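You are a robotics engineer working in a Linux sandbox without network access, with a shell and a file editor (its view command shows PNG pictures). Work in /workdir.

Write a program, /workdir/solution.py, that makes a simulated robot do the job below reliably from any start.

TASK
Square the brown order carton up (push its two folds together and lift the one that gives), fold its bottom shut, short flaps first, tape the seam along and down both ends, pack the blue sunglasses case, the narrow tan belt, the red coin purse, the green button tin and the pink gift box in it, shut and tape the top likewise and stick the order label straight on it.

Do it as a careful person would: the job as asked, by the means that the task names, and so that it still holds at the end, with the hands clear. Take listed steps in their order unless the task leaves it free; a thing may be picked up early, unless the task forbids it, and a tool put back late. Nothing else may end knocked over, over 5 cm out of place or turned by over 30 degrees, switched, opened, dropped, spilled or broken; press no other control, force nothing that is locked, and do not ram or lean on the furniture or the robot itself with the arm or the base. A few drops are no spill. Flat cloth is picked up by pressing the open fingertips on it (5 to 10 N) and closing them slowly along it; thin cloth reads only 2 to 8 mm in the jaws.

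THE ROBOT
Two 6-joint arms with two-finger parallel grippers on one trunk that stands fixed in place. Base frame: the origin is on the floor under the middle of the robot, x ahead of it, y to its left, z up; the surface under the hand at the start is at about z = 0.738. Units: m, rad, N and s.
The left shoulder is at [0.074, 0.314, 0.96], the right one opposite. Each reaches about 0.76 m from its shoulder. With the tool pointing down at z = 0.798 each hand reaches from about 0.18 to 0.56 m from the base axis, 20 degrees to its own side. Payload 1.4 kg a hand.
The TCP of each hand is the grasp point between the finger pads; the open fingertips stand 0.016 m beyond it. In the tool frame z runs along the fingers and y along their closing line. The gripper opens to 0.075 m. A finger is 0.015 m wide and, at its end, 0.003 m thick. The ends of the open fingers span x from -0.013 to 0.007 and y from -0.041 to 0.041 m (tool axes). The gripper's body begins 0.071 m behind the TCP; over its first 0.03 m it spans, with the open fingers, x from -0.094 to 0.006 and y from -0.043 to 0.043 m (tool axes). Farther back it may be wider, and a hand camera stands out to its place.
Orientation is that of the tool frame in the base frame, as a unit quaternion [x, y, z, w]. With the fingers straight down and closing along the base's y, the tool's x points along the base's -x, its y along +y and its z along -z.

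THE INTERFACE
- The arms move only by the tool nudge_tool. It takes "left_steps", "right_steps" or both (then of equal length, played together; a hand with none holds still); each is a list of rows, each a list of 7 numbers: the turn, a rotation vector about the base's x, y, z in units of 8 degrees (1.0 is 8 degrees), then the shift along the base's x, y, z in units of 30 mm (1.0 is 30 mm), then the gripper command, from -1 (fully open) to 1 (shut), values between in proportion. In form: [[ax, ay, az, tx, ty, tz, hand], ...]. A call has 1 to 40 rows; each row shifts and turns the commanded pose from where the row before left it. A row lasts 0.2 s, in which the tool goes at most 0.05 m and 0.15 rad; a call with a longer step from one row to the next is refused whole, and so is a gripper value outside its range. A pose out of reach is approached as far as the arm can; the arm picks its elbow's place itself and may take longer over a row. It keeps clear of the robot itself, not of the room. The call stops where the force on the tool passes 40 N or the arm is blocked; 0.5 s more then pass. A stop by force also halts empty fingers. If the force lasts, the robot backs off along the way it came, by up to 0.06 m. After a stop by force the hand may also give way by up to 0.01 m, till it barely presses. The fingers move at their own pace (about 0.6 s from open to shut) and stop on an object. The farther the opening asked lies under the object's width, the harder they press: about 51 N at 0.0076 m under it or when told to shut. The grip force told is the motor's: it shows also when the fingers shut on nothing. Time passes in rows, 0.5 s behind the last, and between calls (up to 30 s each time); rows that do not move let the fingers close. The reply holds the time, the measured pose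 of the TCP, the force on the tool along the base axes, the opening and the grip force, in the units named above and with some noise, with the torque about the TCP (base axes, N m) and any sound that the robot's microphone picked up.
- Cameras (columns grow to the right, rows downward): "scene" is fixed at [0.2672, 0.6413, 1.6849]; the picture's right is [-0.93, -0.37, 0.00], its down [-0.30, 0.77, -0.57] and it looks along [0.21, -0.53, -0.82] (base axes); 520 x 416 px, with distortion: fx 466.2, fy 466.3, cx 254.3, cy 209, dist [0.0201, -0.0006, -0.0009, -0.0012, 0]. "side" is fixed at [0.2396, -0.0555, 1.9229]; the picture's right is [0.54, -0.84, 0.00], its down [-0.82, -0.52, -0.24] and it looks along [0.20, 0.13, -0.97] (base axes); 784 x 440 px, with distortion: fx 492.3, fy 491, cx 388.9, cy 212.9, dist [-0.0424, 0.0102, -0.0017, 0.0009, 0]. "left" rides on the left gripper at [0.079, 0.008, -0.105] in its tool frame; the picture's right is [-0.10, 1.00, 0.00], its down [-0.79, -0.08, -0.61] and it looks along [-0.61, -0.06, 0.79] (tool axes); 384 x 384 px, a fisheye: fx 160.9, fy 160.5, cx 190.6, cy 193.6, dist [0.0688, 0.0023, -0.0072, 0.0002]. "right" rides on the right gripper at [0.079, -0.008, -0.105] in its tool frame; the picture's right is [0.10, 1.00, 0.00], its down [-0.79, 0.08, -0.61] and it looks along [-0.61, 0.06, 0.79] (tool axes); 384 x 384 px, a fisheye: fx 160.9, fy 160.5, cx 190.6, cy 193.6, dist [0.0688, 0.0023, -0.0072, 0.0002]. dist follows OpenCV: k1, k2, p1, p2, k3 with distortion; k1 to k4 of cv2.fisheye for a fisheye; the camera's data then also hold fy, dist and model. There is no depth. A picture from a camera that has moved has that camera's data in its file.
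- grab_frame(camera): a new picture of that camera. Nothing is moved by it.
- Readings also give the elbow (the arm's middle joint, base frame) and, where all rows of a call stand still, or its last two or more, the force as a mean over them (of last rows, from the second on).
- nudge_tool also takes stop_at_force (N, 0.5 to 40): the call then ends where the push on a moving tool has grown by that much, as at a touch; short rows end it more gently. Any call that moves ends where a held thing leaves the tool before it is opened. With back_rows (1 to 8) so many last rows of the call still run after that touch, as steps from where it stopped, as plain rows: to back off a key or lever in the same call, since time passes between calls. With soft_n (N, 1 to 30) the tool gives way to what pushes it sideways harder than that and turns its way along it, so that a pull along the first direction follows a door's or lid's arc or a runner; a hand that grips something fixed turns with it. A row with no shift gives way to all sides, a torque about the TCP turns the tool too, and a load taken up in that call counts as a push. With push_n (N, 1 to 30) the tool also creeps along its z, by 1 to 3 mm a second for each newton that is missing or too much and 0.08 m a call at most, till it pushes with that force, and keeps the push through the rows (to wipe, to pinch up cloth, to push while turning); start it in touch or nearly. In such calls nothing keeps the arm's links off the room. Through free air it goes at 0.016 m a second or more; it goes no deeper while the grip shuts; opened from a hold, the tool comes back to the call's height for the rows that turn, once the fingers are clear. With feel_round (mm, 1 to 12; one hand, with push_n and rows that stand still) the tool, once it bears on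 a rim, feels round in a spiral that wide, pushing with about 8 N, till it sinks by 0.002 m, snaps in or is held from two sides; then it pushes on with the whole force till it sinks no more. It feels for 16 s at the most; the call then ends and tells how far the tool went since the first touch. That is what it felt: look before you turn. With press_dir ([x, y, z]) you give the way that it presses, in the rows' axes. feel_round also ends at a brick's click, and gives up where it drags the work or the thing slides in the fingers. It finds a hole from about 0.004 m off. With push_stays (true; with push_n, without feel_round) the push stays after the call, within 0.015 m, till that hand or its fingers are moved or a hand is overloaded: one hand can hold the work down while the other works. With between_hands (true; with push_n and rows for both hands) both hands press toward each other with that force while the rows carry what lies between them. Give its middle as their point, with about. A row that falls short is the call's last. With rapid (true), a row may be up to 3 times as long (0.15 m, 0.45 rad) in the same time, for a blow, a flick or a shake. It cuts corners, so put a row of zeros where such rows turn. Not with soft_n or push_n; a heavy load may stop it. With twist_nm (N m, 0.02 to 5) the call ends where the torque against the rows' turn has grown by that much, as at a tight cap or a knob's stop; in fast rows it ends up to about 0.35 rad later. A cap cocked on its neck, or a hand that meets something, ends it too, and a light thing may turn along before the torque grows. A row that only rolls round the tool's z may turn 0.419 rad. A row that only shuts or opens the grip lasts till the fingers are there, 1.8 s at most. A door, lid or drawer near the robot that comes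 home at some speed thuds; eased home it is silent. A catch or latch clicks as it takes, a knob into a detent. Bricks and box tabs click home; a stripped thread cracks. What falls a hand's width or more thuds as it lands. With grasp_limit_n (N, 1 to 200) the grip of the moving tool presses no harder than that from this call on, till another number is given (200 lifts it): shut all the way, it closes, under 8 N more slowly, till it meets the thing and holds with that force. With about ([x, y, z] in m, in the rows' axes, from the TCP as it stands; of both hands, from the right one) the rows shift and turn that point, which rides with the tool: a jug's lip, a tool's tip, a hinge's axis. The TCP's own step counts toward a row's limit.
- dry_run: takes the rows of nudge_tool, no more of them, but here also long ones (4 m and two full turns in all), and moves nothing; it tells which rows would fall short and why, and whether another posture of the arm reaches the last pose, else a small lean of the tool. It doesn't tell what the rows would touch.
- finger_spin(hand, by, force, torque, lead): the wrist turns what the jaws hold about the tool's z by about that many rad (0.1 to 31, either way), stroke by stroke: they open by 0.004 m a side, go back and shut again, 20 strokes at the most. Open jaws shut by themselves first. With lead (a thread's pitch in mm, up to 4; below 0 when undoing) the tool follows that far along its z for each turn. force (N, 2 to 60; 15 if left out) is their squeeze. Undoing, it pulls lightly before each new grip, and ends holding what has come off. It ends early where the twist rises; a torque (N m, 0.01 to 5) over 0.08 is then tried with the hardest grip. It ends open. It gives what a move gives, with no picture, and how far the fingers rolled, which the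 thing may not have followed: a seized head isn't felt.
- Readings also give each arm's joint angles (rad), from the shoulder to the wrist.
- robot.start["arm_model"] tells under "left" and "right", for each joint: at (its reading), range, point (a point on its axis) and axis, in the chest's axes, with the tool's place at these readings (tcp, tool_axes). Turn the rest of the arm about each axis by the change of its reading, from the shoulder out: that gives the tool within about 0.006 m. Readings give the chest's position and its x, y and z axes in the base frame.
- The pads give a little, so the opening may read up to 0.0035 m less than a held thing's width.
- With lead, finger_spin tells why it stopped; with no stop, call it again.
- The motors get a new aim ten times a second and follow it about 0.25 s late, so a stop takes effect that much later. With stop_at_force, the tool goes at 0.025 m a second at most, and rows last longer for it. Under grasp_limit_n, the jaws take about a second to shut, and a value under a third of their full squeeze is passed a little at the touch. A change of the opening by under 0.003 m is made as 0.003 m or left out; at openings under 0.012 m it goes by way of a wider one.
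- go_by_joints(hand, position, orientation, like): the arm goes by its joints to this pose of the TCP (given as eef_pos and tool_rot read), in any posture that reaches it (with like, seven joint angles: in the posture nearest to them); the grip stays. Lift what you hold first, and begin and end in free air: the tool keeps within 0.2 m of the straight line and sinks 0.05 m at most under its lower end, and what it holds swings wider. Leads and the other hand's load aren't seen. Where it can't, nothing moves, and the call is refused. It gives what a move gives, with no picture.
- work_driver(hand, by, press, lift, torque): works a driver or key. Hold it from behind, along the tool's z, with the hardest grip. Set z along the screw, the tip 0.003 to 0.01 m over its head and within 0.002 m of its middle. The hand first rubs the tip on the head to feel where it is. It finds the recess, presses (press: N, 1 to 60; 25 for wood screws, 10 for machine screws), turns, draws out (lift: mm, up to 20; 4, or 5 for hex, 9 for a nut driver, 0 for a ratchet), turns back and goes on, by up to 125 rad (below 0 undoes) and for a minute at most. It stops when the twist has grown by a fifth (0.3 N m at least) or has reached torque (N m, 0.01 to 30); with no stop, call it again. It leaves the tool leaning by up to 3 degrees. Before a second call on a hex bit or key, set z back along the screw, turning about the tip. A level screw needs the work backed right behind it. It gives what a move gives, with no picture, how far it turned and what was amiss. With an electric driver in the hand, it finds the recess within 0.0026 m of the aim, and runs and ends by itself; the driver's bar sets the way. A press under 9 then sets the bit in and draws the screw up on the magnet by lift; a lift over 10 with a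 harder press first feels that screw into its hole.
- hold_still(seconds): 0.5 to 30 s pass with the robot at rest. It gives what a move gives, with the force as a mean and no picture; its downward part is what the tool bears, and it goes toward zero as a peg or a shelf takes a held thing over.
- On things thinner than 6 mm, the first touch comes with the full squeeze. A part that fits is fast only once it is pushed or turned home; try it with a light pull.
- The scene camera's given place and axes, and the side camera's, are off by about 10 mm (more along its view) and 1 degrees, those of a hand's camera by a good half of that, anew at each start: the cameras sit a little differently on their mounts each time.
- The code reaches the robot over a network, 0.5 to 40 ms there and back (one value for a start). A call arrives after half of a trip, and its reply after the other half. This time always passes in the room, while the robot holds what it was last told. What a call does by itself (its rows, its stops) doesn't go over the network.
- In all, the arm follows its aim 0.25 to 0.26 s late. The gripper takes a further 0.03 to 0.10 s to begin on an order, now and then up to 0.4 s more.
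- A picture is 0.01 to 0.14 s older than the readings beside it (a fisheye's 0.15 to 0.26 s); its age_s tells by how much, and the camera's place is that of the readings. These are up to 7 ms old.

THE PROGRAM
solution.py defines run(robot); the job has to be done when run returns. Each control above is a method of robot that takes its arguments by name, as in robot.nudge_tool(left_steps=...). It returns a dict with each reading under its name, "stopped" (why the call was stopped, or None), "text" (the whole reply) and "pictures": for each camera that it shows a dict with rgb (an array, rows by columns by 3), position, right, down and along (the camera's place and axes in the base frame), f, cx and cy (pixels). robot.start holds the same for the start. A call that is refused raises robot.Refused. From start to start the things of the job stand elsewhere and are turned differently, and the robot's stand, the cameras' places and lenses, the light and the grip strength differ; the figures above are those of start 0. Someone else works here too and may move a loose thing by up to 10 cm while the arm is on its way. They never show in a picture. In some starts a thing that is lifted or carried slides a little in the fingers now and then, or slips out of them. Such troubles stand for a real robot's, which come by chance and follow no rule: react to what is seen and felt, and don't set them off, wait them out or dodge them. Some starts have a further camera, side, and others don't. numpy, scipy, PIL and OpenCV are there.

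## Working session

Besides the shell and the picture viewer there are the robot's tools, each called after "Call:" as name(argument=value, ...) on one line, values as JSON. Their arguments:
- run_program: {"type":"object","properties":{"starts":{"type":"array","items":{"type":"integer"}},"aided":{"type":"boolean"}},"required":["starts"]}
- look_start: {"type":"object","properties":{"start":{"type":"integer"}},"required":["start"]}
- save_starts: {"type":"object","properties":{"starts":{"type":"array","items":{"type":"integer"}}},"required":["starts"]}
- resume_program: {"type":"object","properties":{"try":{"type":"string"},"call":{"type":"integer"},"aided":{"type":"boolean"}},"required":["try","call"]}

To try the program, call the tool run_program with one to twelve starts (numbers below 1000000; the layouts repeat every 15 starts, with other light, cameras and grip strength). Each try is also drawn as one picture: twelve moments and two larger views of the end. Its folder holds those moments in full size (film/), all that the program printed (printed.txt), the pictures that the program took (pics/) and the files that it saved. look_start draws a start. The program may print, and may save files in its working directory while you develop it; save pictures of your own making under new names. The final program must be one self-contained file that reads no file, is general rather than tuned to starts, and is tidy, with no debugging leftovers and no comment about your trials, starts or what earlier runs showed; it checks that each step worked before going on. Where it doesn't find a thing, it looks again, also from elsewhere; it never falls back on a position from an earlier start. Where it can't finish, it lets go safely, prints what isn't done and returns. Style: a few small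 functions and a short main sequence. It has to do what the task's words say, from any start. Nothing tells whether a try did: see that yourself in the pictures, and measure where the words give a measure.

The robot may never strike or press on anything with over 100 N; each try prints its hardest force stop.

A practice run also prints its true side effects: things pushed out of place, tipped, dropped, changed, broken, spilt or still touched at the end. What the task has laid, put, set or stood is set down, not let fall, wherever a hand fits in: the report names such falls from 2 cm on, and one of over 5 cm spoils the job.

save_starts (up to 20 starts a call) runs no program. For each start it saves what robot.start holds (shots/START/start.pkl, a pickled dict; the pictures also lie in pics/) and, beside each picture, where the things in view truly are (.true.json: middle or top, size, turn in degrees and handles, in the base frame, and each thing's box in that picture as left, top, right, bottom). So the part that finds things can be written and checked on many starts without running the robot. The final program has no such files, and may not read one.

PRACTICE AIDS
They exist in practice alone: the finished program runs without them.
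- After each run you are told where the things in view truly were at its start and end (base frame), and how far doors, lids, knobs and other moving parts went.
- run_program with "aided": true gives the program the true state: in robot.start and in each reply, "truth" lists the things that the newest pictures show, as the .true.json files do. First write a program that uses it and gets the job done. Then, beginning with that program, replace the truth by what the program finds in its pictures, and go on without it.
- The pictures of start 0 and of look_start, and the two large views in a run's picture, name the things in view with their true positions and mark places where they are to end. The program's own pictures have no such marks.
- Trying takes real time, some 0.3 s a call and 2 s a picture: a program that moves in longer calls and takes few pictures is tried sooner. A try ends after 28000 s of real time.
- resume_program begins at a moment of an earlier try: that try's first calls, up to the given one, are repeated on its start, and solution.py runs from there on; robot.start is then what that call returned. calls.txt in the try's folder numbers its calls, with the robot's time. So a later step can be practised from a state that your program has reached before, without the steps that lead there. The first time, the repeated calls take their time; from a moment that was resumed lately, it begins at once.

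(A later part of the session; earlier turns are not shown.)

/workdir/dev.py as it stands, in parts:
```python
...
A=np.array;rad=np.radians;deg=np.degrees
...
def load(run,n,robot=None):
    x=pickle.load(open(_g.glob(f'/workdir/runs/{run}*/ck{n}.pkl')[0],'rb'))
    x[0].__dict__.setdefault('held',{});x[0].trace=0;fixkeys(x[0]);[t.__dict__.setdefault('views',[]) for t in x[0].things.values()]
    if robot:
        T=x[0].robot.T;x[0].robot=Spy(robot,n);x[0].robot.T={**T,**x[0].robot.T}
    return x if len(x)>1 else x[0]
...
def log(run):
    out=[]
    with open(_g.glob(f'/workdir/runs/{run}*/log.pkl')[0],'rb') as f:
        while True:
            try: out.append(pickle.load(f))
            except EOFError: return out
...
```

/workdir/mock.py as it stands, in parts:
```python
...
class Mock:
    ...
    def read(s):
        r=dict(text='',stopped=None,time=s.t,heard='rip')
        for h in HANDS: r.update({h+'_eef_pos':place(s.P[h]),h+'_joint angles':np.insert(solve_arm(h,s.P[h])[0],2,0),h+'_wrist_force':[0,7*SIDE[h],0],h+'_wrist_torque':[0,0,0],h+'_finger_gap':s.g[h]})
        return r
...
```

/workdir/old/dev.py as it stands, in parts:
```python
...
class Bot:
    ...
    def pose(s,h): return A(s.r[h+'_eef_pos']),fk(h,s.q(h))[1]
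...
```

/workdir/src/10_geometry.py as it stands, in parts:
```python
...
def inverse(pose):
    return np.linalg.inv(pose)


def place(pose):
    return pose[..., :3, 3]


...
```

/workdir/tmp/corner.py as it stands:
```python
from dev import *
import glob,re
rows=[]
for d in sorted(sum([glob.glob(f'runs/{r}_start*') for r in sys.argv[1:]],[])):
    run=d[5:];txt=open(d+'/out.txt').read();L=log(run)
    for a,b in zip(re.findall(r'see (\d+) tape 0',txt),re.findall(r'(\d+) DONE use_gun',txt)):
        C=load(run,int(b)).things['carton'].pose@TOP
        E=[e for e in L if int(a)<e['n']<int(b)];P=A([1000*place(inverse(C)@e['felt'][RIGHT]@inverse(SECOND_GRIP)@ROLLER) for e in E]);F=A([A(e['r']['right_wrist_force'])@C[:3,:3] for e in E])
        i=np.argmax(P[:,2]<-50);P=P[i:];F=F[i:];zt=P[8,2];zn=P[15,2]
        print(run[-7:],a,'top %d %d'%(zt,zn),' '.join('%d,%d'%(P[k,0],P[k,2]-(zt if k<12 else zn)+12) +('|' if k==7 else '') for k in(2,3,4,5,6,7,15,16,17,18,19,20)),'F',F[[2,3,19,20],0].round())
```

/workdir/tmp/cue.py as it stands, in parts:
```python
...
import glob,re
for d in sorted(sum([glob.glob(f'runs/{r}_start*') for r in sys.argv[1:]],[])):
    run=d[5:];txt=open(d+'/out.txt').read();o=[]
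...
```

```bash
cd /workdir; cat dev.py seq.py; cat tmp/l.py; ls runs | tail -50; ./py tmp/corner.py 097 095 094 093 092 091 090 2>&1 | tail -50
```

```text
"""dev helpers: loads src/*.py into this namespace, wraps the robot to log truth and to checkpoint."""
import glob as _g, pickle, os, time, sys, copy
for _f in sorted(_g.glob('/workdir/src/[0-9]*.py')): exec(compile(open(_f).read(),_f,'exec'))
np.set_printoptions(precision=3,suppress=True,linewidth=200)
A=np.array;rad=np.radians;deg=np.degrees
NAMES={'sunglasses case':'blue sunglasses case','belt':'narrow tan belt','coin purse':'red coin purse','button tin':'green button tin','gift box':'pink gift box','tape gun':'red tape gun','label':'order label','label feeder':'order label','tray':'cream picking tray'}
class Spy:
    """stands in for robot: counts calls, keeps truth, prints unusual reply lines"""
    def __init__(s,robot,n=0):
        s.r=robot;s.start=robot.start;s.Refused=robot.Refused;s.n=n;s.T={};s.now={};s.took(robot.start,False)
    def took(s,r,show=True):
        if 'truth' in r:
            s.now={t['name'].replace('brown order carton ',''):t for t in r['truth']};s.T.update(s.now)
        extra=[l for l in r['text'].split('\n') if not l.startswith(('time','left_','right_','chest','stops so','taken')) and 'joints allow' not in l]
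        if extra and show:print('  #',s.n,extra)
    def __getattr__(s,k):
        if k.startswith('__') or k=='r': raise AttributeError(k)
        def f(**kw):
            s.n+=1;r=getattr(s.r,k)(**kw);s.took(r);return r
        return f
    def __getstate__(s): return dict(n=s.n,T=s.T,now=s.now)
_look=Rig.look
def _look2(s,*hands):
    V=_look(s,*hands);os.makedirs('v',exist_ok=True)
    for i,v in enumerate(V):
        v.truth=dict(s.robot.now);v.n=s.robot.n-len(V)+1+i;v.things={k:Thing(t.shape,t.pose) for k,t in s.things.items()}
        pickle.dump(v,open('v/%04d.pkl'%v.n,'wb'));cv2.imwrite('v/%04d.png'%v.n,v.rgb[...,::-1])
    return V
Rig.look=_look2
def snap(rig,*cams):
    os.makedirs('v',exist_ok=True)
    for c in cams or ['scene']: cv2.imwrite('v/%04d.png'%(rig.robot.n+1),rig.robot.grab_frame(camera=c)['pictures'][c]['rgb'][...,::-1])
def ang(rig): return ' '.join(''.join(w[0] for w in k.split())+'=%d'%t['now'] for k,t in sorted(rig.robot.now.items()) if 'now' in t and abs(t['now'])>1.9 and not(getattr(rig,'trace',0)==2 and abs(t['now']-90)<4) and k not in('back wall','right wall'))
def st(rig,tag,hands=HANDS):
    c=rig.robot.now.get('brown order carton',{})
    print(rig.robot.n,tag,*[f"{h[0].upper()}{rig.force(h).round().astype(int)}" for h in hands],'|',ang(rig),c.get('centre',''),c.get('yaw',''),c.get('tilt',''),gunst(rig),flush=True)
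def gunst(rig):
    if RIGHT not in rig.held or not np.allclose(rig.held[RIGHT].grip,SECOND_GRIP) or not hasattr(rig,'gauge'): return ''
    G=rig.felt_pose(RIGHT)@inverse(SECOND_GRIP);top=rig.things['carton'].pose@shift(z=WALL/2+CARD/2);F=inverse(top)@G@ROLLER;t=rig.robot.now.get('red tape gun')
    mm=lambda v:(A(v)*1000).round().astype(int)
    return 'roller %s lam %.0f tilt %.0f'%(mm(place(F)),deg(np.arctan2(-F[0,0],-F[2,0])),deg(F[2,2]))+(' inhand %s %s'%tuple(mm(apply(inverse(G)@rig.gauge,[t['centre'],t['handles'][0]]))) if t else '')+' Ltip %s'%mm(place(inverse(top)@rig.felt_pose(LEFT)@FINGERTIP))
def save(rig,*more):
    pickle.dump((rig,*more),open('ck%d.pkl'%rig.robot.n,'wb'));print('CK',rig.robot.n,'t=%.0f'%rig.reading['time'])
def fixkeys(r):
    RIG[0]=r;r.held={h:l for h,l in getattr(r,'held',{}).items() if isinstance(l,Load)};[t.__dict__.setdefault(k,v) for t in r.things.values() for k,v in(('home',None),('score',0))]
    if 'label feeder' not in r.things: r.things['label feeder']=r.things.pop('label')
def load(run,n,robot=None):
    x=pickle.load(open(_g.glob(f'/workdir/runs/{run}*/ck{n}.pkl')[0],'rb'))
    x[0].__dict__.setdefault('held',{});x[0].trace=0;fixkeys(x[0]);[t.__dict__.setdefault('views',[]) for t in x[0].things.values()]
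    if robot:
        T=x[0].robot.T;x[0].robot=Spy(robot,n);x[0].robot.T={**T,**x[0].robot.T}
    return x if len(x)>1 else x[0]
def view(run,n): return pickle.load(open(_g.glob(f'/workdir/runs/{run}*/v/{n:04d}.pkl')[0],'rb'))
def dmm(a,b): d=difference(a,b);return '%s %s'%((d[:3]*1000).round().astype(int),deg(d[3:]).round(1))
_play=Arms.play
def _play2(s,paths,**o):
    for h,P in paths.items():
        q,m=solve_arm(h,A(P))
        if m.min()<0.02: print('!! reach',s.robot.n+1,h,m.argmin(),len(P),m.min().round(2),q[m.argmin()])
    r=None
    try: _play(s,paths,**o)
    except Trouble as e: r=e
    with open('log.pkl','ab') as f: pickle.dump(dict(n=s.robot.n,opening=dict(s.opening),sent=dict(s.sent),pose=dict(s.pose),felt={h:s.felt_pose(h) for h in HANDS},truth=s.robot.now,r={k:v for k,v in s.reading.items() if k not in('pictures','truth')}),f)
    if getattr(s,'trace',0): st(s,sys._getframe(2).f_code.co_name)
    if r: raise r
Arms.play=_play2
def log(run):
    out=[]
    with open(_g.glob(f'/workdir/runs/{run}*/log.pkl')[0],'rb') as f:
        while True:
            try: out.append(pickle.load(f))
            except EOFError: return out
def ortho(v,F,xr,yr,res=0.0005,grid=0.02):
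    """picture of the plane z=0 of frame F; x to the right, y up"""
    x,y=np.meshgrid(np.arange(*xr,res),np.arange(yr[1],yr[0],-res))
    p=v.pixels(apply(F,np.stack([x,y,0*x],-1))).astype(np.float32)
    im=cv2.remap(v.rgb,p[...,0],p[...,1],cv2.INTER_CUBIC)
    if grid:
        for gx in np.arange(-1,1,grid):
            for gy in np.arange(-1,1,grid):
                cv2.circle(im,(int(round((gx-xr[0])/res)),int(round((yr[1]-gy)/res))),1 if min(abs(gx),abs(gy))>1e-6 else 2,(0,0,255),-1)
    return im
def show(ims,cols=2,to='/workdir/tmp/a.png'):
    rows=[np.hstack(ims[i:i+cols]) for i in range(0,len(ims),cols)];W=max(r.shape[1] for r in rows)
    cv2.imwrite(to,np.vstack([np.pad(r,((0,0),(0,W-r.shape[1]),(0,0))) for r in rows])[...,::-1])
def overlay(v,shape,pose,k=2):
    im=v.rgb.copy();im[v.clear==0]//=2;im=cv2.resize(im,None,fx=k,fy=k,interpolation=2)
    for c,w,p,*f in shape.marks:
        if f: d=apply(inverse(pose),place(v.pose))-p;p=p[dot(d,f[0])*dot(d,f[1])<0]
        for q in (v.pixels(apply(pose,p))+.5)*k-.5: cv2.circle(im,q.round().astype(int).tolist(),1,(0,0,255) if w>0 else (255,0,255),-1)
    return im
def true_pose(T,name,near):
    """truth in the frame convention of the program (the symmetric variant nearest to `near`)"""
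    if name=='carton':
        c=T.get('brown order carton');w=T.get('back wall')
        if not(c and w): return None
        if w['now']>170: return frame(w['pivot'][:2]+[c['foot_top_z'][0]])@turn(Z,deg(np.arctan2(-w['axis'][1],-w['axis'][0])))@shift(0,.205,0)
        F=pointing((A(c['centre'])+w['centre'])/2,w['axis'],np.cross(w['axis'],A(w['pivot'])-w['centre']));V=A([F@turn(a,d) for a,d in((X,0),(X,180),(Y,180),(Z,180))])
    elif NAMES.get(name) in T:
        t=T[NAMES[name]];F=frame(t['centre'])@turn(Z,t['yaw'])
        if name in GOODS or name=='tray': F=F@shift(z=-t['size'][2]/2)
        V=F@turn(Z,np.arange(0,360,1 if name in('belt','button tin') else 90))
    else: return None
    return V[effort(near,V).argmin()]
_spot=spot;_fit=fit;LAST={}
def fit(views,shape,*a):
    if not views: return a[0],1
    r=_fit(views,shape,*a);len(views)==1 and print('  [%.2f]'%r[1],end='');LAST['fit']=r
    if len(views)<6 and os.path.isdir('v'): show([overlay(v,shape,r[0]) for v in views],3,'v/fit%04d.png'%views[-1].n)
    return r
def spot(t,views,*a):
    if not views: return True
    rig=RIG[0];name=next((k for k,v in rig.things.items() if v is t),'carton');conf=sys._getframe(1).f_code.co_name=='likeness'
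    before=t.pose;ok=_spot(t,views,*a);T={};t.skew=deg(LAST['fit'][0][:3,0]@LAST['fit'][0][:3,1])
    if conf: print('  (up %d: %.2f, looks %d)'%(round(t.pose[2,2]),t.score,way_up(t,views)),end='');return ok
    for v in views:T.update(v.truth)
    F=true_pose(T,name,t.pose);G=getattr(rig,'gauge',None)
    if G is None and F is not None and ok: rig.__dict__.setdefault('pairs',[]).append((place(F),place(t.pose)))
    if G is not None or not ok or name in('board','table') or not T:
        print('  see',rig.robot.n,name,'%.2f'%LAST['fit'][1],'' if ok else 'NO',place(t.pose)[:2],'%.0f'%heading(t.pose),'skew %.0f'%t.skew if abs(t.skew)>.1 else '','moved %.0f'%(1000*norm(place(before)-place(t.pose))),'err '+dmm(G@F,t.pose) if F is not None and G is not None else '',flush=True)
    if G is None and name=='tray' and hasattr(rig,'pairs'):
        a,b=map(A,zip(*rig.pairs));ca,cb=(a-a.mean(0))@[1,1j,0],(b-b.mean(0))@[1,1j,0]
        rig.gauge=frame(b[0])@turn(Z,deg(np.angle((cb*ca.conj()).sum())))@frame(-a[0]);print('  gauge',dmm(np.eye(4),rig.gauge),((apply(rig.gauge,a)-b)[1:,:2]*1000).round().ravel())
    return ok
RIG=[None];_insist=insist
def insist(rig,step,*d):
    def logged(rig,*d):
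        try: r=step(rig,*d)
        except Trouble as e:
            print('TROUBLE',rig.robot.n,e,[f.name for f in __import__('traceback').extract_tb(e.__traceback__)][1:]);st(rig,'  state');snap(rig)
            rig.troubles=getattr(rig,'troubles',0)+1
            if rig.troubles>=getattr(rig,'patience',5): raise Abort()
            raise
        st(rig,'DONE '+step.__name__);AFTER_STEP.get(step.__name__,len)(rig) if step.__name__ in AFTER_STEP else 0;save(rig);return r
    return _insist(rig,logged,*d)
class Abort(Exception): pass
AFTER_STEP={}
def steps(rig,first=0,last=99):
    RIG[0]=rig;rig.troubles=0
    try:
        for i,(name,*s) in list(enumerate(STEPS))[first:last]: print('STEP',i,name);insist(rig,*s)
        if last==99: let_go(rig);[rig.park(h) for h in HANDS];print('ALL DONE')
    except (Abort,Trouble,Defeat) as e: print('GAVE UP',e)
def why(s,h,P):
    q,m=solve_arm(h,P);M,R=s.balls(h,P);o=[]
    for k,b in [*[(k,t.blocks()) for k,t in s.things.items()],('body',BODY)]:
        d=distances(M,b)-R
        if k=='body': d[:7]=1
        if d.min()<.012:o.append('%s #%d %.0f'%(k,d.argmin(),1000*d.min()))
    return '%s room %.2f %s %s all %.0f'%(h,m,q.round(1) if m<.1 else '',o,1000*s.clearance(h,P,other=s.pose[OTHER[h]]))
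_go=Rig.go
def _go2(s,h,goals):
    try: return _go(s,h,goals)
    except Trouble: print('  WHY goal',why(s,h,np.reshape(goals,(-1,4,4))[0]),'| from',why(s,h,s.pose[h]));raise
Rig.go=_go2
def wire(v,shape,pose,k=4,size=700):
    E=edge_points(shape.blocks,12);px=(v.pixels(apply(pose,E))+.5)*k-.5;im=cv2.resize(v.rgb,None,fx=k,fy=k,interpolation=2)
    for q in px: cv2.circle(im,q.round().astype(int).tolist(),1,(0,0,255),-1)
    c=(px.min(0)+px.max(0))/2;r=int(np.ptp(px,axis=0).max()+60)
    return cv2.resize(cv2.getRectSubPix(im,(r,r),tuple(c)),(size,size),interpolation=cv2.INTER_AREA)
from dev import *
import dev
def inspect(rig,far=True):
    if not isinstance(rig.robot,Spy): return
    C=rig.things['carton'].pose;ims=[]
    for h,t,o in((LEFT,(0,0,.05),(0,-.03,.2)),(LEFT,(.12,0,.02),(.17,-.13*(heading(C)>120),.13)),(RIGHT,(-.12,0,.02),(-.17,.04,.13))):
        rig.park(OTHER[h]) if len(ims)!=1 else 0
        rig.aim(h,apply(C,t),C[:3,:3]@o);v=rig.look(h)[0]
        F=C@(shift(z=.053) if not t[0] else shift(np.sign(t[0])*.123,0,0)@turn(Z,90*np.sign(t[0]))@turn(X,90))
        ims.append(ortho(v,F,(-.14,.14) if not t[0] else (-.07,.07),(-.09,.09),.0005))
    show(ims,3,'tape.png')
def goods(rig):
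    if not isinstance(rig.robot,Spy): return
    F=inverse(true_pose(rig.robot.T,'carton',rig.things['carton'].pose)@FLOOR)
    print('   ',*['%s%s t%s'%(n[-4:],(apply(F,t['centre'])*1000).round().astype(int),t.get('tilt')) for n in SLOTS for t in [rig.robot.T[NAMES[n]]] if norm(apply(F,t['centre']))<.2])
def lb(rig,tag):
    t=rig.robot.T['order label'];C=true_pose(rig.robot.T,'carton',rig.things['carton'].pose)@TOP
    print(tag,(apply(inverse(C),t['centre'])*1000).round(),'yaw %.0f'%((t['yaw']-heading(C))%180-90),'tilt',t['tilt'],t['foot_top_z'])
AFTER_STEP.update(pack=lambda r:r.robot.T and goods(r),stick_label=lambda r:r.robot.T and lb(r,'LABEL'))
"""l.py RUN a b : per move: fingertip (carton frame) commanded, error, force; flap angles; true carton"""
from dev import *
import glob
run,a,b=sys.argv[1],int(sys.argv[2]),int(sys.argv[3])
cks=sorted(int(os.path.basename(f)[2:-4]) for f in glob.glob(f'runs/{run}/ck*.pkl'));rig=load(run,max(c for c in cks if c<=max(a,cks[0])))
vs=sorted(int(os.path.basename(f)[:-4]) for f in glob.glob(f'runs/{run}/v/*.pkl'))
T={};mm=lambda v:str((A(v)*1000).round().astype(int).tolist()).replace(',','')
for e in log(run):
    T.update(e['truth'])
    if not a<=e['n']<=b: continue
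    nx=[v for v in vs if v>e["n"]];C=view(run,nx[0] if nx else vs[-1]).things['carton'].pose;Ct=true_pose(T,'carton',C);Ct=rig.gauge@Ct;o=[]
    for h in HANDS:
        P=FINGERTIP
        if len(sys.argv)>4 and h==RIGHT: P=inverse(SECOND_GRIP)@ROLLER
        o.append('%s%s F%s'%(h[0].upper(),mm(place(inverse(C@TOP)@e['felt'][h]@P)),mm(A(e['r'][h+'_wrist_force'])@C[:3,:3]/1000)))
    print(e['n'],*o,' '.join(''.join(w[0] for w in k.split())+'=%d'%t['now'] for k,t in sorted(e['truth'].items()) if 'now' in t and abs(t['now'])>2.9 and abs(t['now']-90)>1 and k not in('back wall','right wall')),'| C',mm(place(inverse(C)@Ct)),mm(deg(difference(C,Ct)[3:])/1000))
082_start20
082_start21
082_start22
082_start23
082_start24
082_start25
082_start26
082_start32
082_start33
083_start24
084_start16
085_start16
086_start24
087_start16
088_start16
089_start16
090_start26
091_start55
091_start56
091_start57
091_start58
091_start59
091_start60
091_start61
091_start62
091_start63
091_start64
091_start65
091_start66
092_start58
093_start67
093_start68
093_start69
093_start70
093_start71
093_start72
093_start73
093_start74
093_start76
093_start78
093_start79
093_start81
094_start69
095_start69
096_start84
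096_start88
097_start84
097_start88
098_start88
099_start88
start55 212 top 13 12 -126,-74 -125,-13 -135,-6 -127,14 -110,14 -103,11| 102,12 121,15 139,6 132,-10 124,-13 124,-76 F [-10.  -6.   8.   9.]
start55 548 top 14 13 -123,-75 -123,-18 -132,-8 -126,13 -113,14 -103,11| 101,12 120,15 142,7 135,-12 128,-18 130,-81 F [-11. -10.   9.  13.]
start56 222 top 16 15 -123,-72 -122,-12 -135,-4 -126,16 -111,15 -106,12| 101,12 124,14 140,7 134,-7 126,-11 124,-73 F [-5. -5.  9.  9.]
start56 372 top 11 11 -128,-71 -127,-14 -138,-3 -123,18 -108,15 -103,12| 98,12 126,8 137,8 129,-5 122,-9 123,-74 F [-10.  -8.   9.   9.]
start57 212 top 15 14 -128,-78 -127,-23 -135,-11 -130,12 -125,13 -116,12| 102,12 126,11 140,2 131,-11 124,-13 122,-77 F [-10.  -9.   8.   9.]
start58 222 top 15 15 -126,-77 -126,-20 -136,-8 -127,14 -114,14 -104,11| 99,12 120,15 142,4 132,-10 124,-15 124,-75 F [-7. -7. 10.  9.]
start58 615 top 16 15 -122,-77 -122,-19 -133,-8 -128,12 -120,14 -99,11| 100,12 121,15 139,6 137,-13 129,-18 129,-74 F [-6. -8. 10. 11.]
start59 211 top 12 10 -126,-74 -126,-17 -134,-7 -126,13 -113,14 -101,11| 98,12 121,16 140,8 135,-10 127,-14 126,-77 F [ -8. -10.   9.  10.]
start59 559 top 13 11 -126,-76 -126,-20 -134,-10 -129,13 -125,12 -127,5| 102,12 120,15 141,7 136,-15 128,-21 130,-80 F [-11.  -8.   8.  12.]
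start60 211 top 13 12 -126,-71 -124,-18 -137,-4 -125,16 -107,14 -102,11| 96,12 121,14 140,6 131,-8 123,-10 125,-78 F [-11.  -7.   8.  10.]
start60 606 top 14 14 -124,-76 -123,-19 -135,-10 -129,14 -111,14 -106,11| 102,12 120,14 140,4 134,-12 124,-17 125,-77 F [ -9. -12.   9.  11.]
start61 242 top 18 18 -126,-84 -124,-26 -137,-12 -131,11 -130,10 -128,4| 100,12 120,14 147,0 136,-18 128,-23 128,-83 F [ -9. -10.  10.   9.]
start62 233 top 15 14 -123,-76 -122,-17 -134,-8 -126,13 -111,14 -102,10| 101,12 120,15 142,6 136,-11 129,-14 126,-74 F [-9. -7.  8.  9.]
start62 569 top 14 13 -123,-72 -122,-14 -133,-5 -123,17 -109,14 -101,11| 100,12 120,15 140,7 135,-8 128,-14 130,-80 F [-10. -10.   7.   8.]
start63 256 top 10 11 -124,-71 -123,-12 -134,-3 -123,17 -105,14 -100,11| 102,12 118,15 138,9 134,-7 127,-12 129,-78 F [-8. -7.  8.  9.]
start64 226 top 14 13 -127,-75 -126,-17 -137,-7 -130,14 -110,14 -103,12| 99,12 123,14 142,4 131,-9 123,-12 122,-75 F [-7. -5. 10. 10.]
start64 607 top 14 12 -123,-78 -123,-21 -134,-11 -130,10 -126,11 -127,5| 101,12 123,14 141,5 134,-11 126,-16 127,-78 F [-9. -9.  8. 10.]
start65 225 top 14 12 -127,-74 -125,-15 -136,-9 -130,13 -109,14 -104,11| 100,12 118,16 140,6 132,-11 124,-15 121,-72 F [-10.  -8.   8.  10.]
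start65 572 top 16 13 -124,-78 -123,-20 -136,-9 -131,12 -127,12 -127,5| 102,12 119,16 141,5 134,-14 126,-20 125,-76 F [-10.  -8.   9.  10.]
Traceback (most recent call last):
  File "/workdir/tmp/corner.py", line 5, in <module>
    run=d[5:];txt=open(d+'/out.txt').read();L=log(run)
                                              ~~~^^^^^
  File "/workdir/dev.py", line 69, in log
    with open(_g.glob(f'/workdir/runs/{run}*/log.pkl')[0],'rb') as f:
              ~~~~~~~~~~~~~~~~~~~~~~~~~~~~~~~~~~~~~~~~^^^
IndexError: list index out of range
```

```bash
cd /workdir; ./py tmp/corner.py 097 093; ./py tmp/l.py 091_start59 559 600 g;  ./py tmp/l.py 091_start56 222 260 g
```

```text
start67 224 top 14 12 -122,-77 -121,-19 -132,-10 -126,12 -116,14 -108,11| 100,12 123,15 141,6 136,-7 127,-12 127,-75 F [-11.  -8.  10.  10.]
start67 652 top 15 13 -121,-78 -122,-20 -133,-9 -126,13 -117,13 -107,11| 100,12 123,15 140,8 138,-10 129,-15 131,-82 F [ -8. -10.   9.   9.]
start68 224 top 13 13 -125,-74 -125,-15 -135,-5 -125,15 -109,14 -103,11| 100,12 121,15 140,5 133,-8 126,-12 126,-77 F [-11.  -9.   8.   9.]
start68 640 top 12 13 -125,-73 -125,-15 -135,-5 -127,16 -109,13 -103,11| 99,12 121,15 139,7 132,-9 126,-15 129,-80 F [-10.  -8.   9.   8.]
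start70 224 top 14 13 -124,-72 -124,-12 -136,-4 -126,16 -108,14 -103,11| 99,12 121,15 141,7 133,-6 124,-9 127,-78 F [-8. -5.  9.  8.]
start70 607 top 10 9 -123,-70 -123,-11 -135,0 -124,19 -105,14 -100,11| 99,12 122,16 138,8 131,-7 124,-13 125,-79 F [-11. -10.   9.   8.]
start71 224 top 14 11 -123,-75 -121,-15 -132,-7 -126,13 -115,14 -112,12| 102,12 125,15 139,6 135,-7 126,-9 125,-73 F [-11.  -6.   9.   7.]
start71 640 top 13 10 -121,-75 -120,-18 -132,-7 -125,14 -110,15 -104,12| 97,12 123,14 138,8 135,-8 127,-13 128,-77 F [ -9. -10.   9.   9.]
start72 214 top 12 10 -124,-73 -121,-14 -131,-5 -122,16 -116,14 -114,11| 103,12 121,14 140,7 134,-8 127,-9 127,-74 F [-12.  -7.   9.   9.]
start72 623 top 11 9 -123,-72 -123,-16 -133,-7 -125,16 -109,15 -104,12| 99,12 122,14 138,10 134,-4 126,-9 128,-75 F [ -8. -10.   8.   9.]
start73 213 top 13 13 -127,-72 -127,-13 -136,-7 -125,16 -109,14 -103,11| 101,12 120,14 140,5 130,-8 124,-13 126,-78 F [-11.  -6.   9.   8.]
start74 212 top 12 10 -123,-73 -121,-15 -130,-5 -125,15 -117,14 -102,11| 101,12 120,15 139,9 137,-7 127,-13 128,-78 F [-9. -7.  9.  9.]
start74 594 top 12 10 -121,-74 -120,-16 -129,-8 -123,15 -115,14 -109,12| 100,12 119,15 138,11 138,1 130,-13 130,-75 F [-8. -9. 10. 11.]
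start76 224 top 15 14 -123,-79 -122,-17 -133,-10 -127,12 -121,13 -111,10| 100,12 122,14 143,3 135,-13 128,-16 128,-78 F [-8. -6.  9. 11.]
start76 641 top 14 13 -124,-76 -124,-20 -134,-11 -129,12 -121,14 -102,11| 100,12 122,14 140,4 135,-14 127,-19 129,-82 F [-9. -9.  9. 10.]
start78 213 top 14 14 -127,-75 -126,-19 -136,-9 -128,14 -110,14 -103,11| 100,12 120,15 141,5 132,-10 125,-16 128,-80 F [-9. -9.  8.  9.]
start78 633 top 11 11 -126,-72 -125,-15 -137,-6 -126,15 -107,14 -102,11| 99,12 121,15 141,5 132,-11 125,-17 128,-83 F [-11.  -9.  10.   8.]
start79 212 top 14 13 -127,-75 -125,-15 -137,-5 -129,16 -112,14 -103,12| 101,12 124,13 139,5 130,-6 122,-10 121,-73 F [-11.  -9.   9.   9.]
start79 628 top 12 11 -127,-73 -126,-15 -138,-4 -127,16 -110,14 -102,12| 100,12 128,6 137,4 129,-9 121,-13 123,-79 F [ -8. -12.  10.   7.]
start81 225 top 16 16 -125,-77 -122,-18 -132,-8 -128,13 -126,12 -126,6| 99,12 133,4 141,2 132,-11 124,-10 123,-74 F [-10.  -5.   9.   9.]
start81 373 top 16 16 -127,-77 -125,-19 -135,-9 -129,14 -117,15 -101,12| 99,12 127,9 142,1 130,-10 122,-12 123,-75 F [-10.  -7.   8.   9.]
start81 815 top 17 17 -127,-77 -126,-21 -136,-9 -128,15 -115,15 -103,12| 98,12 127,10 141,1 132,-11 125,-15 127,-81 F [ -9. -10.   8.   9.]
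start84 246 top 9 8 -124,-69 -125,-9 -133,-1 -124,20 -107,14 -103,12| 101,12 120,15 136,12 132,4 70,16 48,6 F [-10.  -5.   0.  -0.]
start84 374 top 11 10 -129,-72 -128,-11 -138,-3 -124,17 -106,15 -102,11| 99,12 126,11 137,6 129,-5 122,-10 123,-74 F [-8. -6.  8.  9.]
start84 808 top 11 10 -123,-73 -123,-16 -133,-7 -124,17 -110,14 -104,11| 101,12 120,15 139,10 135,-6 127,-12 128,-79 F [-10.  -9.   9.  10.]
start88 223 top 15 14 -126,-72 -125,-12 -135,-5 -125,15 -112,14 -104,11| 101,12 122,15 141,6 132,-7 125,-12 126,-77 F [-10.  -6.  10.   9.]
start88 648 top 18 17 -127,-75 -127,-17 -135,-7 -128,14 -111,14 -103,11| 101,12 121,15 141,5 134,-10 127,-16 130,-81 F [ -8. -10.  10.   9.]
560 L[57 1 81] F[2 -1 -1] R[-166 2 50] F[1 1 -4] btf=53 ftf=47 ltf=92 lw=87 rtf=88 | C [-3 2 1] [0 0 0]
561 L[57 1 81] F[2 0 -1] R[-166 -6 -17] F[4 2 -4] btf=53 ftf=47 ltf=92 lw=87 rtf=88 | C [-3 2 1] [0 0 0]
562 L[64 -2 -3] F[-1 -1 17] R[-165 -7 -18] F[2 1 -4] ltf=92 lw=87 | C [-3 2 1] [0 0 0]
563 L[64 -2 -3] F[0 -2 16] R[-155 -7 -74] F[1 -1 -3] ltf=92 lw=87 | C [-3 2 1] [0 0 0]
564 L[64 -2 -3] F[0 0 18] R[-137 -8 -77] F[-6 -2 -4] ltf=92 lw=87 | C [-3 2 1] [0 0 0]
565 L[62 -3 -2] F[4 -1 15] R[-126 -9 -76] F[-11 0 -4] ltf=92 lw=87 | C [-3 2 1] [0 0 0]
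566 L[62 -3 -2] F[2 -1 15] R[-127 -9 -20] F[-8 0 -6] ltf=92 lw=87 | C [-3 2 1] [0 0 0]
567 L[64 -2 -3] F[1 -1 14] R[-135 -4 -9] F[0 2 -5] ltf=92 lw=87 | C [-3 2 1] [0 0 0]
568 L[64 -2 -3] F[0 -1 16] R[-129 -7 15] F[-4 -2 -4] ltf=92 lw=87 | C [-3 2 1] [0 0 0]
569 L[64 -2 -3] F[-1 -1 15] R[-126 -5 14] F[-3 -1 -2] ltf=92 lw=87 | C [-3 2 1] [0 0 0]
570 L[64 -2 -3] F[-1 -2 17] R[-128 0 7] F[-4 0 2] ltf=92 lw=87 | C [-3 2 1] [0 0 0]
571 L[64 -2 -3] F[-1 0 16] R[-54 -13 13] F[-3 -1 7] ltf=92 lw=87 | C [-3 2 1] [0 0 0]
572 L[95 0 51] F[-1 1 0] R[-53 -13 13] F[-1 -1 7] ltf=92 lw=87 | C [-3 2 1] [0 0 0]
573 L[289 -372 252] F[0 1 1] R[-53 -13 13] F[-3 0 7] ltf=92 | C [-3 2 1] [0 0 0]
574 L[289 -371 253] F[0 1 -2] R[10 -5 13] F[-2 -2 5] ltf=92 lw=87 | C [-3 2 1] [0 0 0]
575 L[289 -371 253] F[-1 1 -1] R[64 -2 11] F[-1 1 6] ltf=92 lw=87 | C [-3 2 1] [0 0 0]
576 L[-35 -43 68] F[5 1 -1] R[65 -2 11] F[-1 0 5] ltf=92 | C [-3 2 1] [0 0 0]
577 L[-30 -47 -6] F[0 -2 18] R[65 -2 11] F[0 1 5] ltf=92 | C [-3 2 1] [0 0 0]
578 L[-30 -47 -6] F[-1 0 18] R[103 -2 12] F[-1 1 7] ltf=92 | C [-3 2 1] [0 0 0]
579 L[-30 -47 -6] F[0 0 19] R[121 -11 15] F[-1 1 -1] ltf=92 | C [-3 2 1] [0 0 0]
580 L[-30 -47 -6] F[0 -1 19] R[142 -9 7] F[0 1 -4] ltf=92 | C [-3 2 1] [0 0 0]
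581 L[-30 -47 -5] F[-2 -1 19] R[136 -6 -16] F[3 0 -3] ltf=92 | C [-3 2 1] [0 0 0]
582 L[-27 -46 -7] F[-4 -1 19] R[129 -2 -22] F[8 0 -2] ltf=92 | C [-3 2 1] [0 0 0]
583 L[-27 -46 -7] F[-4 -1 19] R[130 -10 -81] F[12 2 1] ltf=92 | C [-3 2 1] [0 0 0]
584 L[-31 -47 -5] F[1 1 17] R[138 -11 -86] F[2 0 -1] ltf=92 | C [-3 2 1] [0 0 0]
585 L[-31 -47 -5] F[0 0 16] R[193 -5 38] F[1 0 -6] ltf=92 | C [-3 2 1] [0 0 0]
586 L[-34 -43 62] F[0 0 0] R[193 -4 38] F[0 0 -5] ltf=92 | C [-3 2 1] [0 0 0]
587 L[-34 -43 62] F[0 1 -2] R[-200 437 -22] F[1 0 -4] ltf=92 | C [-3 2 1] [0 0 0]
588 L[-34 -43 62] F[1 -1 -1] R[-203 434 -68] F[0 0 -3] ltf=92 | C [-3 2 1] [0 0 0]
589 L[-34 -43 62] F[0 0 -1] R[-202 437 -79] F[2 1 7] ltf=92 | C [-3 2 1] [0 0 0]
590 L[-34 -43 62] F[1 0 -1] R[-202 435 -82] F[1 1 1] ltf=92 | C [-3 2 1] [0 0 0]
591 L[-34 -43 62] F[1 0 -1] R[-186 420 -9] F[-2 -1 -1] ltf=92 | C [-3 2 1] [0 0 0]
592 L[-34 -43 62] F[0 0 -1] R[-98 515 6] F[-3 0 0] ltf=92 | C [-3 2 1] [0 0 0]
595 L[-34 -43 62] F[-1 0 0] R[-136 386 91] F[-1 -1 0] ltf=92 | C [-3 2 1] [0 0 0]
598 L[-34 -43 62] F[0 0 0] R[49 154 -110] F[-2 -1 0] ltf=92 | C [-3 2 1] [0 0 0]
223 L[59 0 85] F[2 0 -1] R[-165 2 55] F[0 0 -6] bbf=51 fbf=53 lbf=93 lw=87 rbf=93 | C [4 1 0] [0 0 -2]
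224 L[59 0 85] F[1 -1 -1] R[-166 21 -9] F[2 1 -4] bbf=51 fbf=53 lbf=93 lw=87 rbf=93 | C [4 1 0] [0 0 -2]
225 L[65 3 -1] F[1 0 18] R[-166 21 -9] F[0 1 -3] lbf=93 lw=87 rbf=93 | C [4 3 0] [0 0 -1]
226 L[65 3 -1] F[1 0 20] R[-156 21 -71] F[-3 -2 -3] lbf=93 lw=87 rbf=93 | C [4 3 0] [0 0 -1]
227 L[64 3 -1] F[2 -1 19] R[-137 18 -70] F[-6 -2 -3] lbf=93 lw=87 rbf=93 | C [4 3 0] [0 0 -1]
228 L[62 2 1] F[4 -1 19] R[-124 18 -68] F[-5 3 -6] lbf=93 lw=87 rbf=93 | C [4 3 0] [0 0 -1]
229 L[62 2 1] F[4 -1 20] R[-122 19 -8] F[-5 3 -8] lbf=93 lw=87 rbf=93 | C [4 3 0] [0 0 -1]
230 L[64 2 0] F[1 0 18] R[-136 18 0] F[-4 0 -4] lbf=93 lw=87 rbf=93 | C [4 3 0] [0 0 -1]
231 L[64 3 0] F[1 0 18] R[-126 20 20] F[-6 -3 -1] lbf=93 lw=87 rbf=93 | C [4 3 0] [0 0 -1]
232 L[64 4 0] F[1 -1 18] R[-111 19 20] F[-4 -1 2] lbf=93 lw=87 rbf=93 | C [4 3 0] [0 0 -1]
233 L[64 3 0] F[1 0 18] R[-106 18 16] F[-3 0 9] lbf=93 lw=87 rbf=93 | C [4 3 0] [0 0 -1]
234 L[64 3 0] F[1 -1 19] R[-56 19 16] F[-3 -1 6] lbf=93 lw=87 rbf=93 | C [4 3 0] [0 0 -1]
235 L[97 2 53] F[-1 0 -1] R[-56 19 16] F[-3 -1 6] lbf=93 lw=87 rbf=93 | C [4 3 0] [0 0 -1]
236 L[252 -354 187] F[-1 -1 0] R[-56 18 16] F[-2 -1 7] lbf=93 lw=87 rbf=93 | C [4 3 0] [0 0 -1]
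237 L[252 -354 187] F[0 -2 0] R[12 22 16] F[-2 0 6] lbf=93 lw=87 rbf=93 | C [4 3 0] [0 0 -1]
238 L[252 -354 187] F[0 1 1] R[64 22 15] F[-1 -2 3] lbf=93 lw=87 rbf=93 | C [4 3 0] [0 0 -1]
239 L[-31 -39 73] F[6 0 -1] R[64 22 15] F[0 -2 4] lbf=93 lw=87 rbf=93 | C [4 3 0] [0 0 -1]
240 L[-30 -44 -3] F[2 0 19] R[64 22 15] F[-1 -1 5] lbf=93 rbf=93 | C [4 3 0] [0 0 -1]
241 L[-30 -44 -3] F[1 0 18] R[102 23 15] F[-2 -1 5] lbf=93 rbf=93 | C [4 3 0] [0 0 -1]
242 L[-30 -44 -2] F[1 0 18] R[125 16 18] F[0 1 -2] lbf=93 rbf=93 | C [4 3 0] [0 0 -1]
243 L[-30 -44 -2] F[2 -1 18] R[140 20 11] F[1 -1 -4] lbf=93 rbf=93 | C [4 3 0] [0 0 -1]
244 L[-29 -43 -2] F[1 1 18] R[134 18 -5] F[2 0 -3] lbf=93 rbf=93 | C [4 3 0] [0 0 -1]
245 L[-27 -42 -3] F[-3 0 20] R[126 20 -8] F[9 -1 -2] lbf=93 rbf=93 | C [4 3 0] [0 0 -1]
246 L[-27 -41 -3] F[-4 -1 19] R[125 19 -70] F[9 2 -1] lbf=93 rbf=93 | C [3 3 0] [0 0 -1]
247 L[-30 -42 -2] F[-1 -1 21] R[137 17 -81] F[0 2 -4] lbf=93 rbf=93 | C [3 3 0] [0 0 -1]
248 L[-30 -42 -2] F[0 0 20] R[196 18 46] F[0 1 -5] lbf=93 rbf=93 | C [3 3 0] [0 0 -1]
249 L[-32 -39 65] F[-4 0 0] R[196 18 46] F[0 0 -5] lbf=93 lw=87 rbf=93 | C [3 3 0] [0 0 -1]
250 L[-31 -39 65] F[-4 -1 1] R[-199 111 -73] F[1 1 -3] lbf=93 rbf=93 | C [3 3 0] [0 0 -1]
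251 L[-31 -39 65] F[-4 0 2] R[-200 112 -121] F[0 0 -2] lbf=93 rbf=93 | C [3 3 0] [0 0 -1]
252 L[-31 -39 65] F[-4 0 1] R[-199 119 -148] F[2 0 -1] lbf=93 rbf=93 | C [3 3 0] [0 0 -1]
253 L[-31 -39 65] F[-4 0 1] R[-200 115 -142] F[1 0 0] lbf=93 rbf=93 | C [3 3 0] [0 0 -1]
254 L[-31 -39 65] F[-3 0 0] R[-198 141 -66] F[-2 0 -1] lbf=93 lw=87 rbf=93 | C [3 3 0] [0 0 -1]
255 L[-31 -39 65] F[-4 0 0] R[-150 244 67] F[-1 1 0] lbf=93 lw=87 rbf=93 | C [3 3 0] [0 0 -1]
258 L[-31 -39 65] F[-2 0 1] R[-68 118 -15] F[0 0 -1] lbf=93 lw=87 rbf=93 | C [3 3 0] [0 0 -1]
```

```bash
cd /workdir; cat > tmp/snd.py <<'E'
from dev import *
import glob,re
for d in sorted(sum([glob.glob(f'runs/{r}_start*') for r in sys.argv[1:]],[])):
    run=d[5:];txt=open(d+'/out.txt').read();L=log(run)
    for a,b in zip(re.findall(r'see (\d+) tape 0',txt),re.findall(r'(\d+) DONE use_gun',txt)):
        C=load(run,int(b)).things['carton'].pose@TOP
        E=[e for e in L if int(a)<e['n']<int(b)];P=A([1000*place(inverse(C)@e['felt'][RIGHT]@inverse(SECOND_GRIP)@ROLLER) for e in E])
        print(run[-7:],a,' '.join('(%d,%d):%s'%(p[0],p[2],str(e['r']['heard']).replace('rip','R').replace('snap','S').replace(', ','')) for p,e in zip(P,E) if e['r'].get('heard')))
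E
./py tmp/snd.py 093 097 | cut -c1-260
```

```text
start67 224 (-121,-17):R (-132,-8):R (-108,13):R (-49,14):RR (11,13):RR (62,12):R (100,12):R (123,16):R (127,-11):R (127,-74):SR (194,44):S
start67 652 (-121,-74):R (-122,-17):RSR (-133,-5):R (-117,17):R (-48,15):RR (11,14):RR (65,13):R (100,13):R (129,-14):R (131,-80):RSRR (194,42):S
start68 224 (-125,-14):R (-103,12):R (-54,13):RR (10,13):RR (61,12):R (100,13):R (121,16):R (126,-10):R (126,-75):RSR (192,42):S
start68 640 (-125,-72):R (-125,-14):RSR (-103,12):R (-55,12):RR (8,12):RR (62,12):R (99,13):R (121,16):R (126,-14):R (129,-78):RSRR (192,43):S
start70 224 (-124,-9):R (-103,14):R (-56,14):RR (9,14):RR (62,12):R (121,16):SR (124,-8):R (127,-76):R (194,46):S
start70 607 (-123,-71):R (-123,-12):RSR (-100,10):R (-54,10):RR (5,9):R (60,9):RR (99,9):R (122,13):R (124,-15):R (125,-82):RSRR (192,43):S
start71 224 (-121,-13):R (-115,16):R (-47,14):R (14,12):RR (64,11):R (102,11):R (125,14):R (126,-10):R (125,-74):RSR (196,43):S
start71 640 (-121,-74):R (-120,-16):RSR (-132,-6):R (-110,16):R (-51,13):RR (11,11):RR (63,10):R (97,10):R (127,-14):SR (128,-78):RSR (138,-84):R (197,40):S
start72 214 (-121,-13):R (-114,12):R (-48,12):R (11,11):RR (60,10):RR (103,10):R (121,13):R (127,-10):R (127,-75):RSR (192,44):S
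start72 623 (-123,-73):R (-123,-17):RSR (-109,14):R (-51,11):RR (9,10):RR (59,9):R (99,9):R (122,11):R (126,-11):R (128,-77):RSR (194,41):S
start73 213 (-127,-11):R (-109,16):R (-54,13):RR (8,13):RR (63,12):RR (101,13):R (120,15):R (124,-11):R (126,-77):R (194,43):S
start74 212 (-121,-15):R (-117,15):R (-53,12):R (10,11):RR (62,10):RR (101,10):R (137,-9):R (127,-15):R (128,-80):SR (192,38):S
start74 594 (-121,-74):R (-120,-15):RSR (-109,12):R (-48,12):RR (10,10):RR (63,9):RR (100,10):R (138,0):R (130,-15):R (130,-76):SRSRSRSR (191,41):S
start76 224 (-122,-14):R (-121,16):R (-51,15):RR (11,14):RR (64,13):R (100,14):R (122,17):R (128,-14):R (128,-75):SR (195,40):S
start76 641 (-124,-74):R (-124,-17):RSR (-134,-8):R (-121,16):R (-51,14):RR (10,13):RR (62,13):R (100,13):R (122,16):R (127,-17):R (129,-80):SRSRSRR (193,38):S
start78 213 (-126,-16):R (-136,-6):R (-110,16):R (-53,14):RR (8,14):RR (64,13):RR (100,14):R (120,18):R (125,-14):R (128,-78):R (195,41):S
start78 633 (-126,-73):R (-125,-16):RSR (-107,13):R (-54,11):RR (10,12):RR (64,11):R (99,11):R (121,15):R (125,-18):R (128,-83):RSRR (196,39):S
start79 212 (-125,-13):R (-112,17):R (-51,14):RR (9,13):RR (60,13):R (101,13):R (124,14):R (122,-9):R (121,-72):RSR (191,44):S
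start79 628 (-127,-73):R (-126,-15):RSR (-110,15):R (-53,12):RR (7,11):RR (61,11):RR (100,11):R (128,6):R (121,-13):R (123,-79):RSRR (195,39):S
start81 225 (-122,-13):R (-126,11):R (-54,16):R (14,15):RR (60,16):R (133,8):S (123,-70):R (194,43):S
start81 373 (-125,-15):R (-135,-5):R (-117,20):R (-50,16):RR (10,15):RR (62,16):RR (99,16):R (127,13):R (122,-8):R (123,-71):RSR (195,42):S
start81 815 (-127,-71):R (-126,-15):RSR (-136,-3):R (-115,21):R (-49,17):RR (10,16):RR (59,17):R (98,17):R (127,16):R (125,-10):R (127,-75):RSRR (195,42):S
start84 246 (-125,-11):R (-103,9):R (-53,9):RR (4,9):RR (60,8):RR (101,8):R (132,1):R (70,13):SR (86,-2):R (192,42):S
start84 374 (-128,-12):R (-106,14):R (-53,11):RR (6,10):RRR (61,9):RR (99,10):R (126,10):R (122,-11):R (123,-76):R (194,43):S
start84 808 (-123,-74):R (-123,-17):RSR (-104,11):R (-53,11):RR (7,11):RR (63,9):R (101,10):R (120,13):R (127,-13):R (128,-80):RSRSRR (194,41):S
start88 223 (-125,-9):R (-112,18):R (-52,15):RR (7,14):RR (61,14):R (101,14):R (122,18):R (125,-10):R (126,-75):RSR (194,44):S
start88 648 (-127,-68):R (-127,-10):RSR (-135,0):R (-103,18):R (-54,18):RR (11,18):RR (63,16):R (101,17):R (121,21):R (127,-11):R (130,-75):SRSRR (196,46):S
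```

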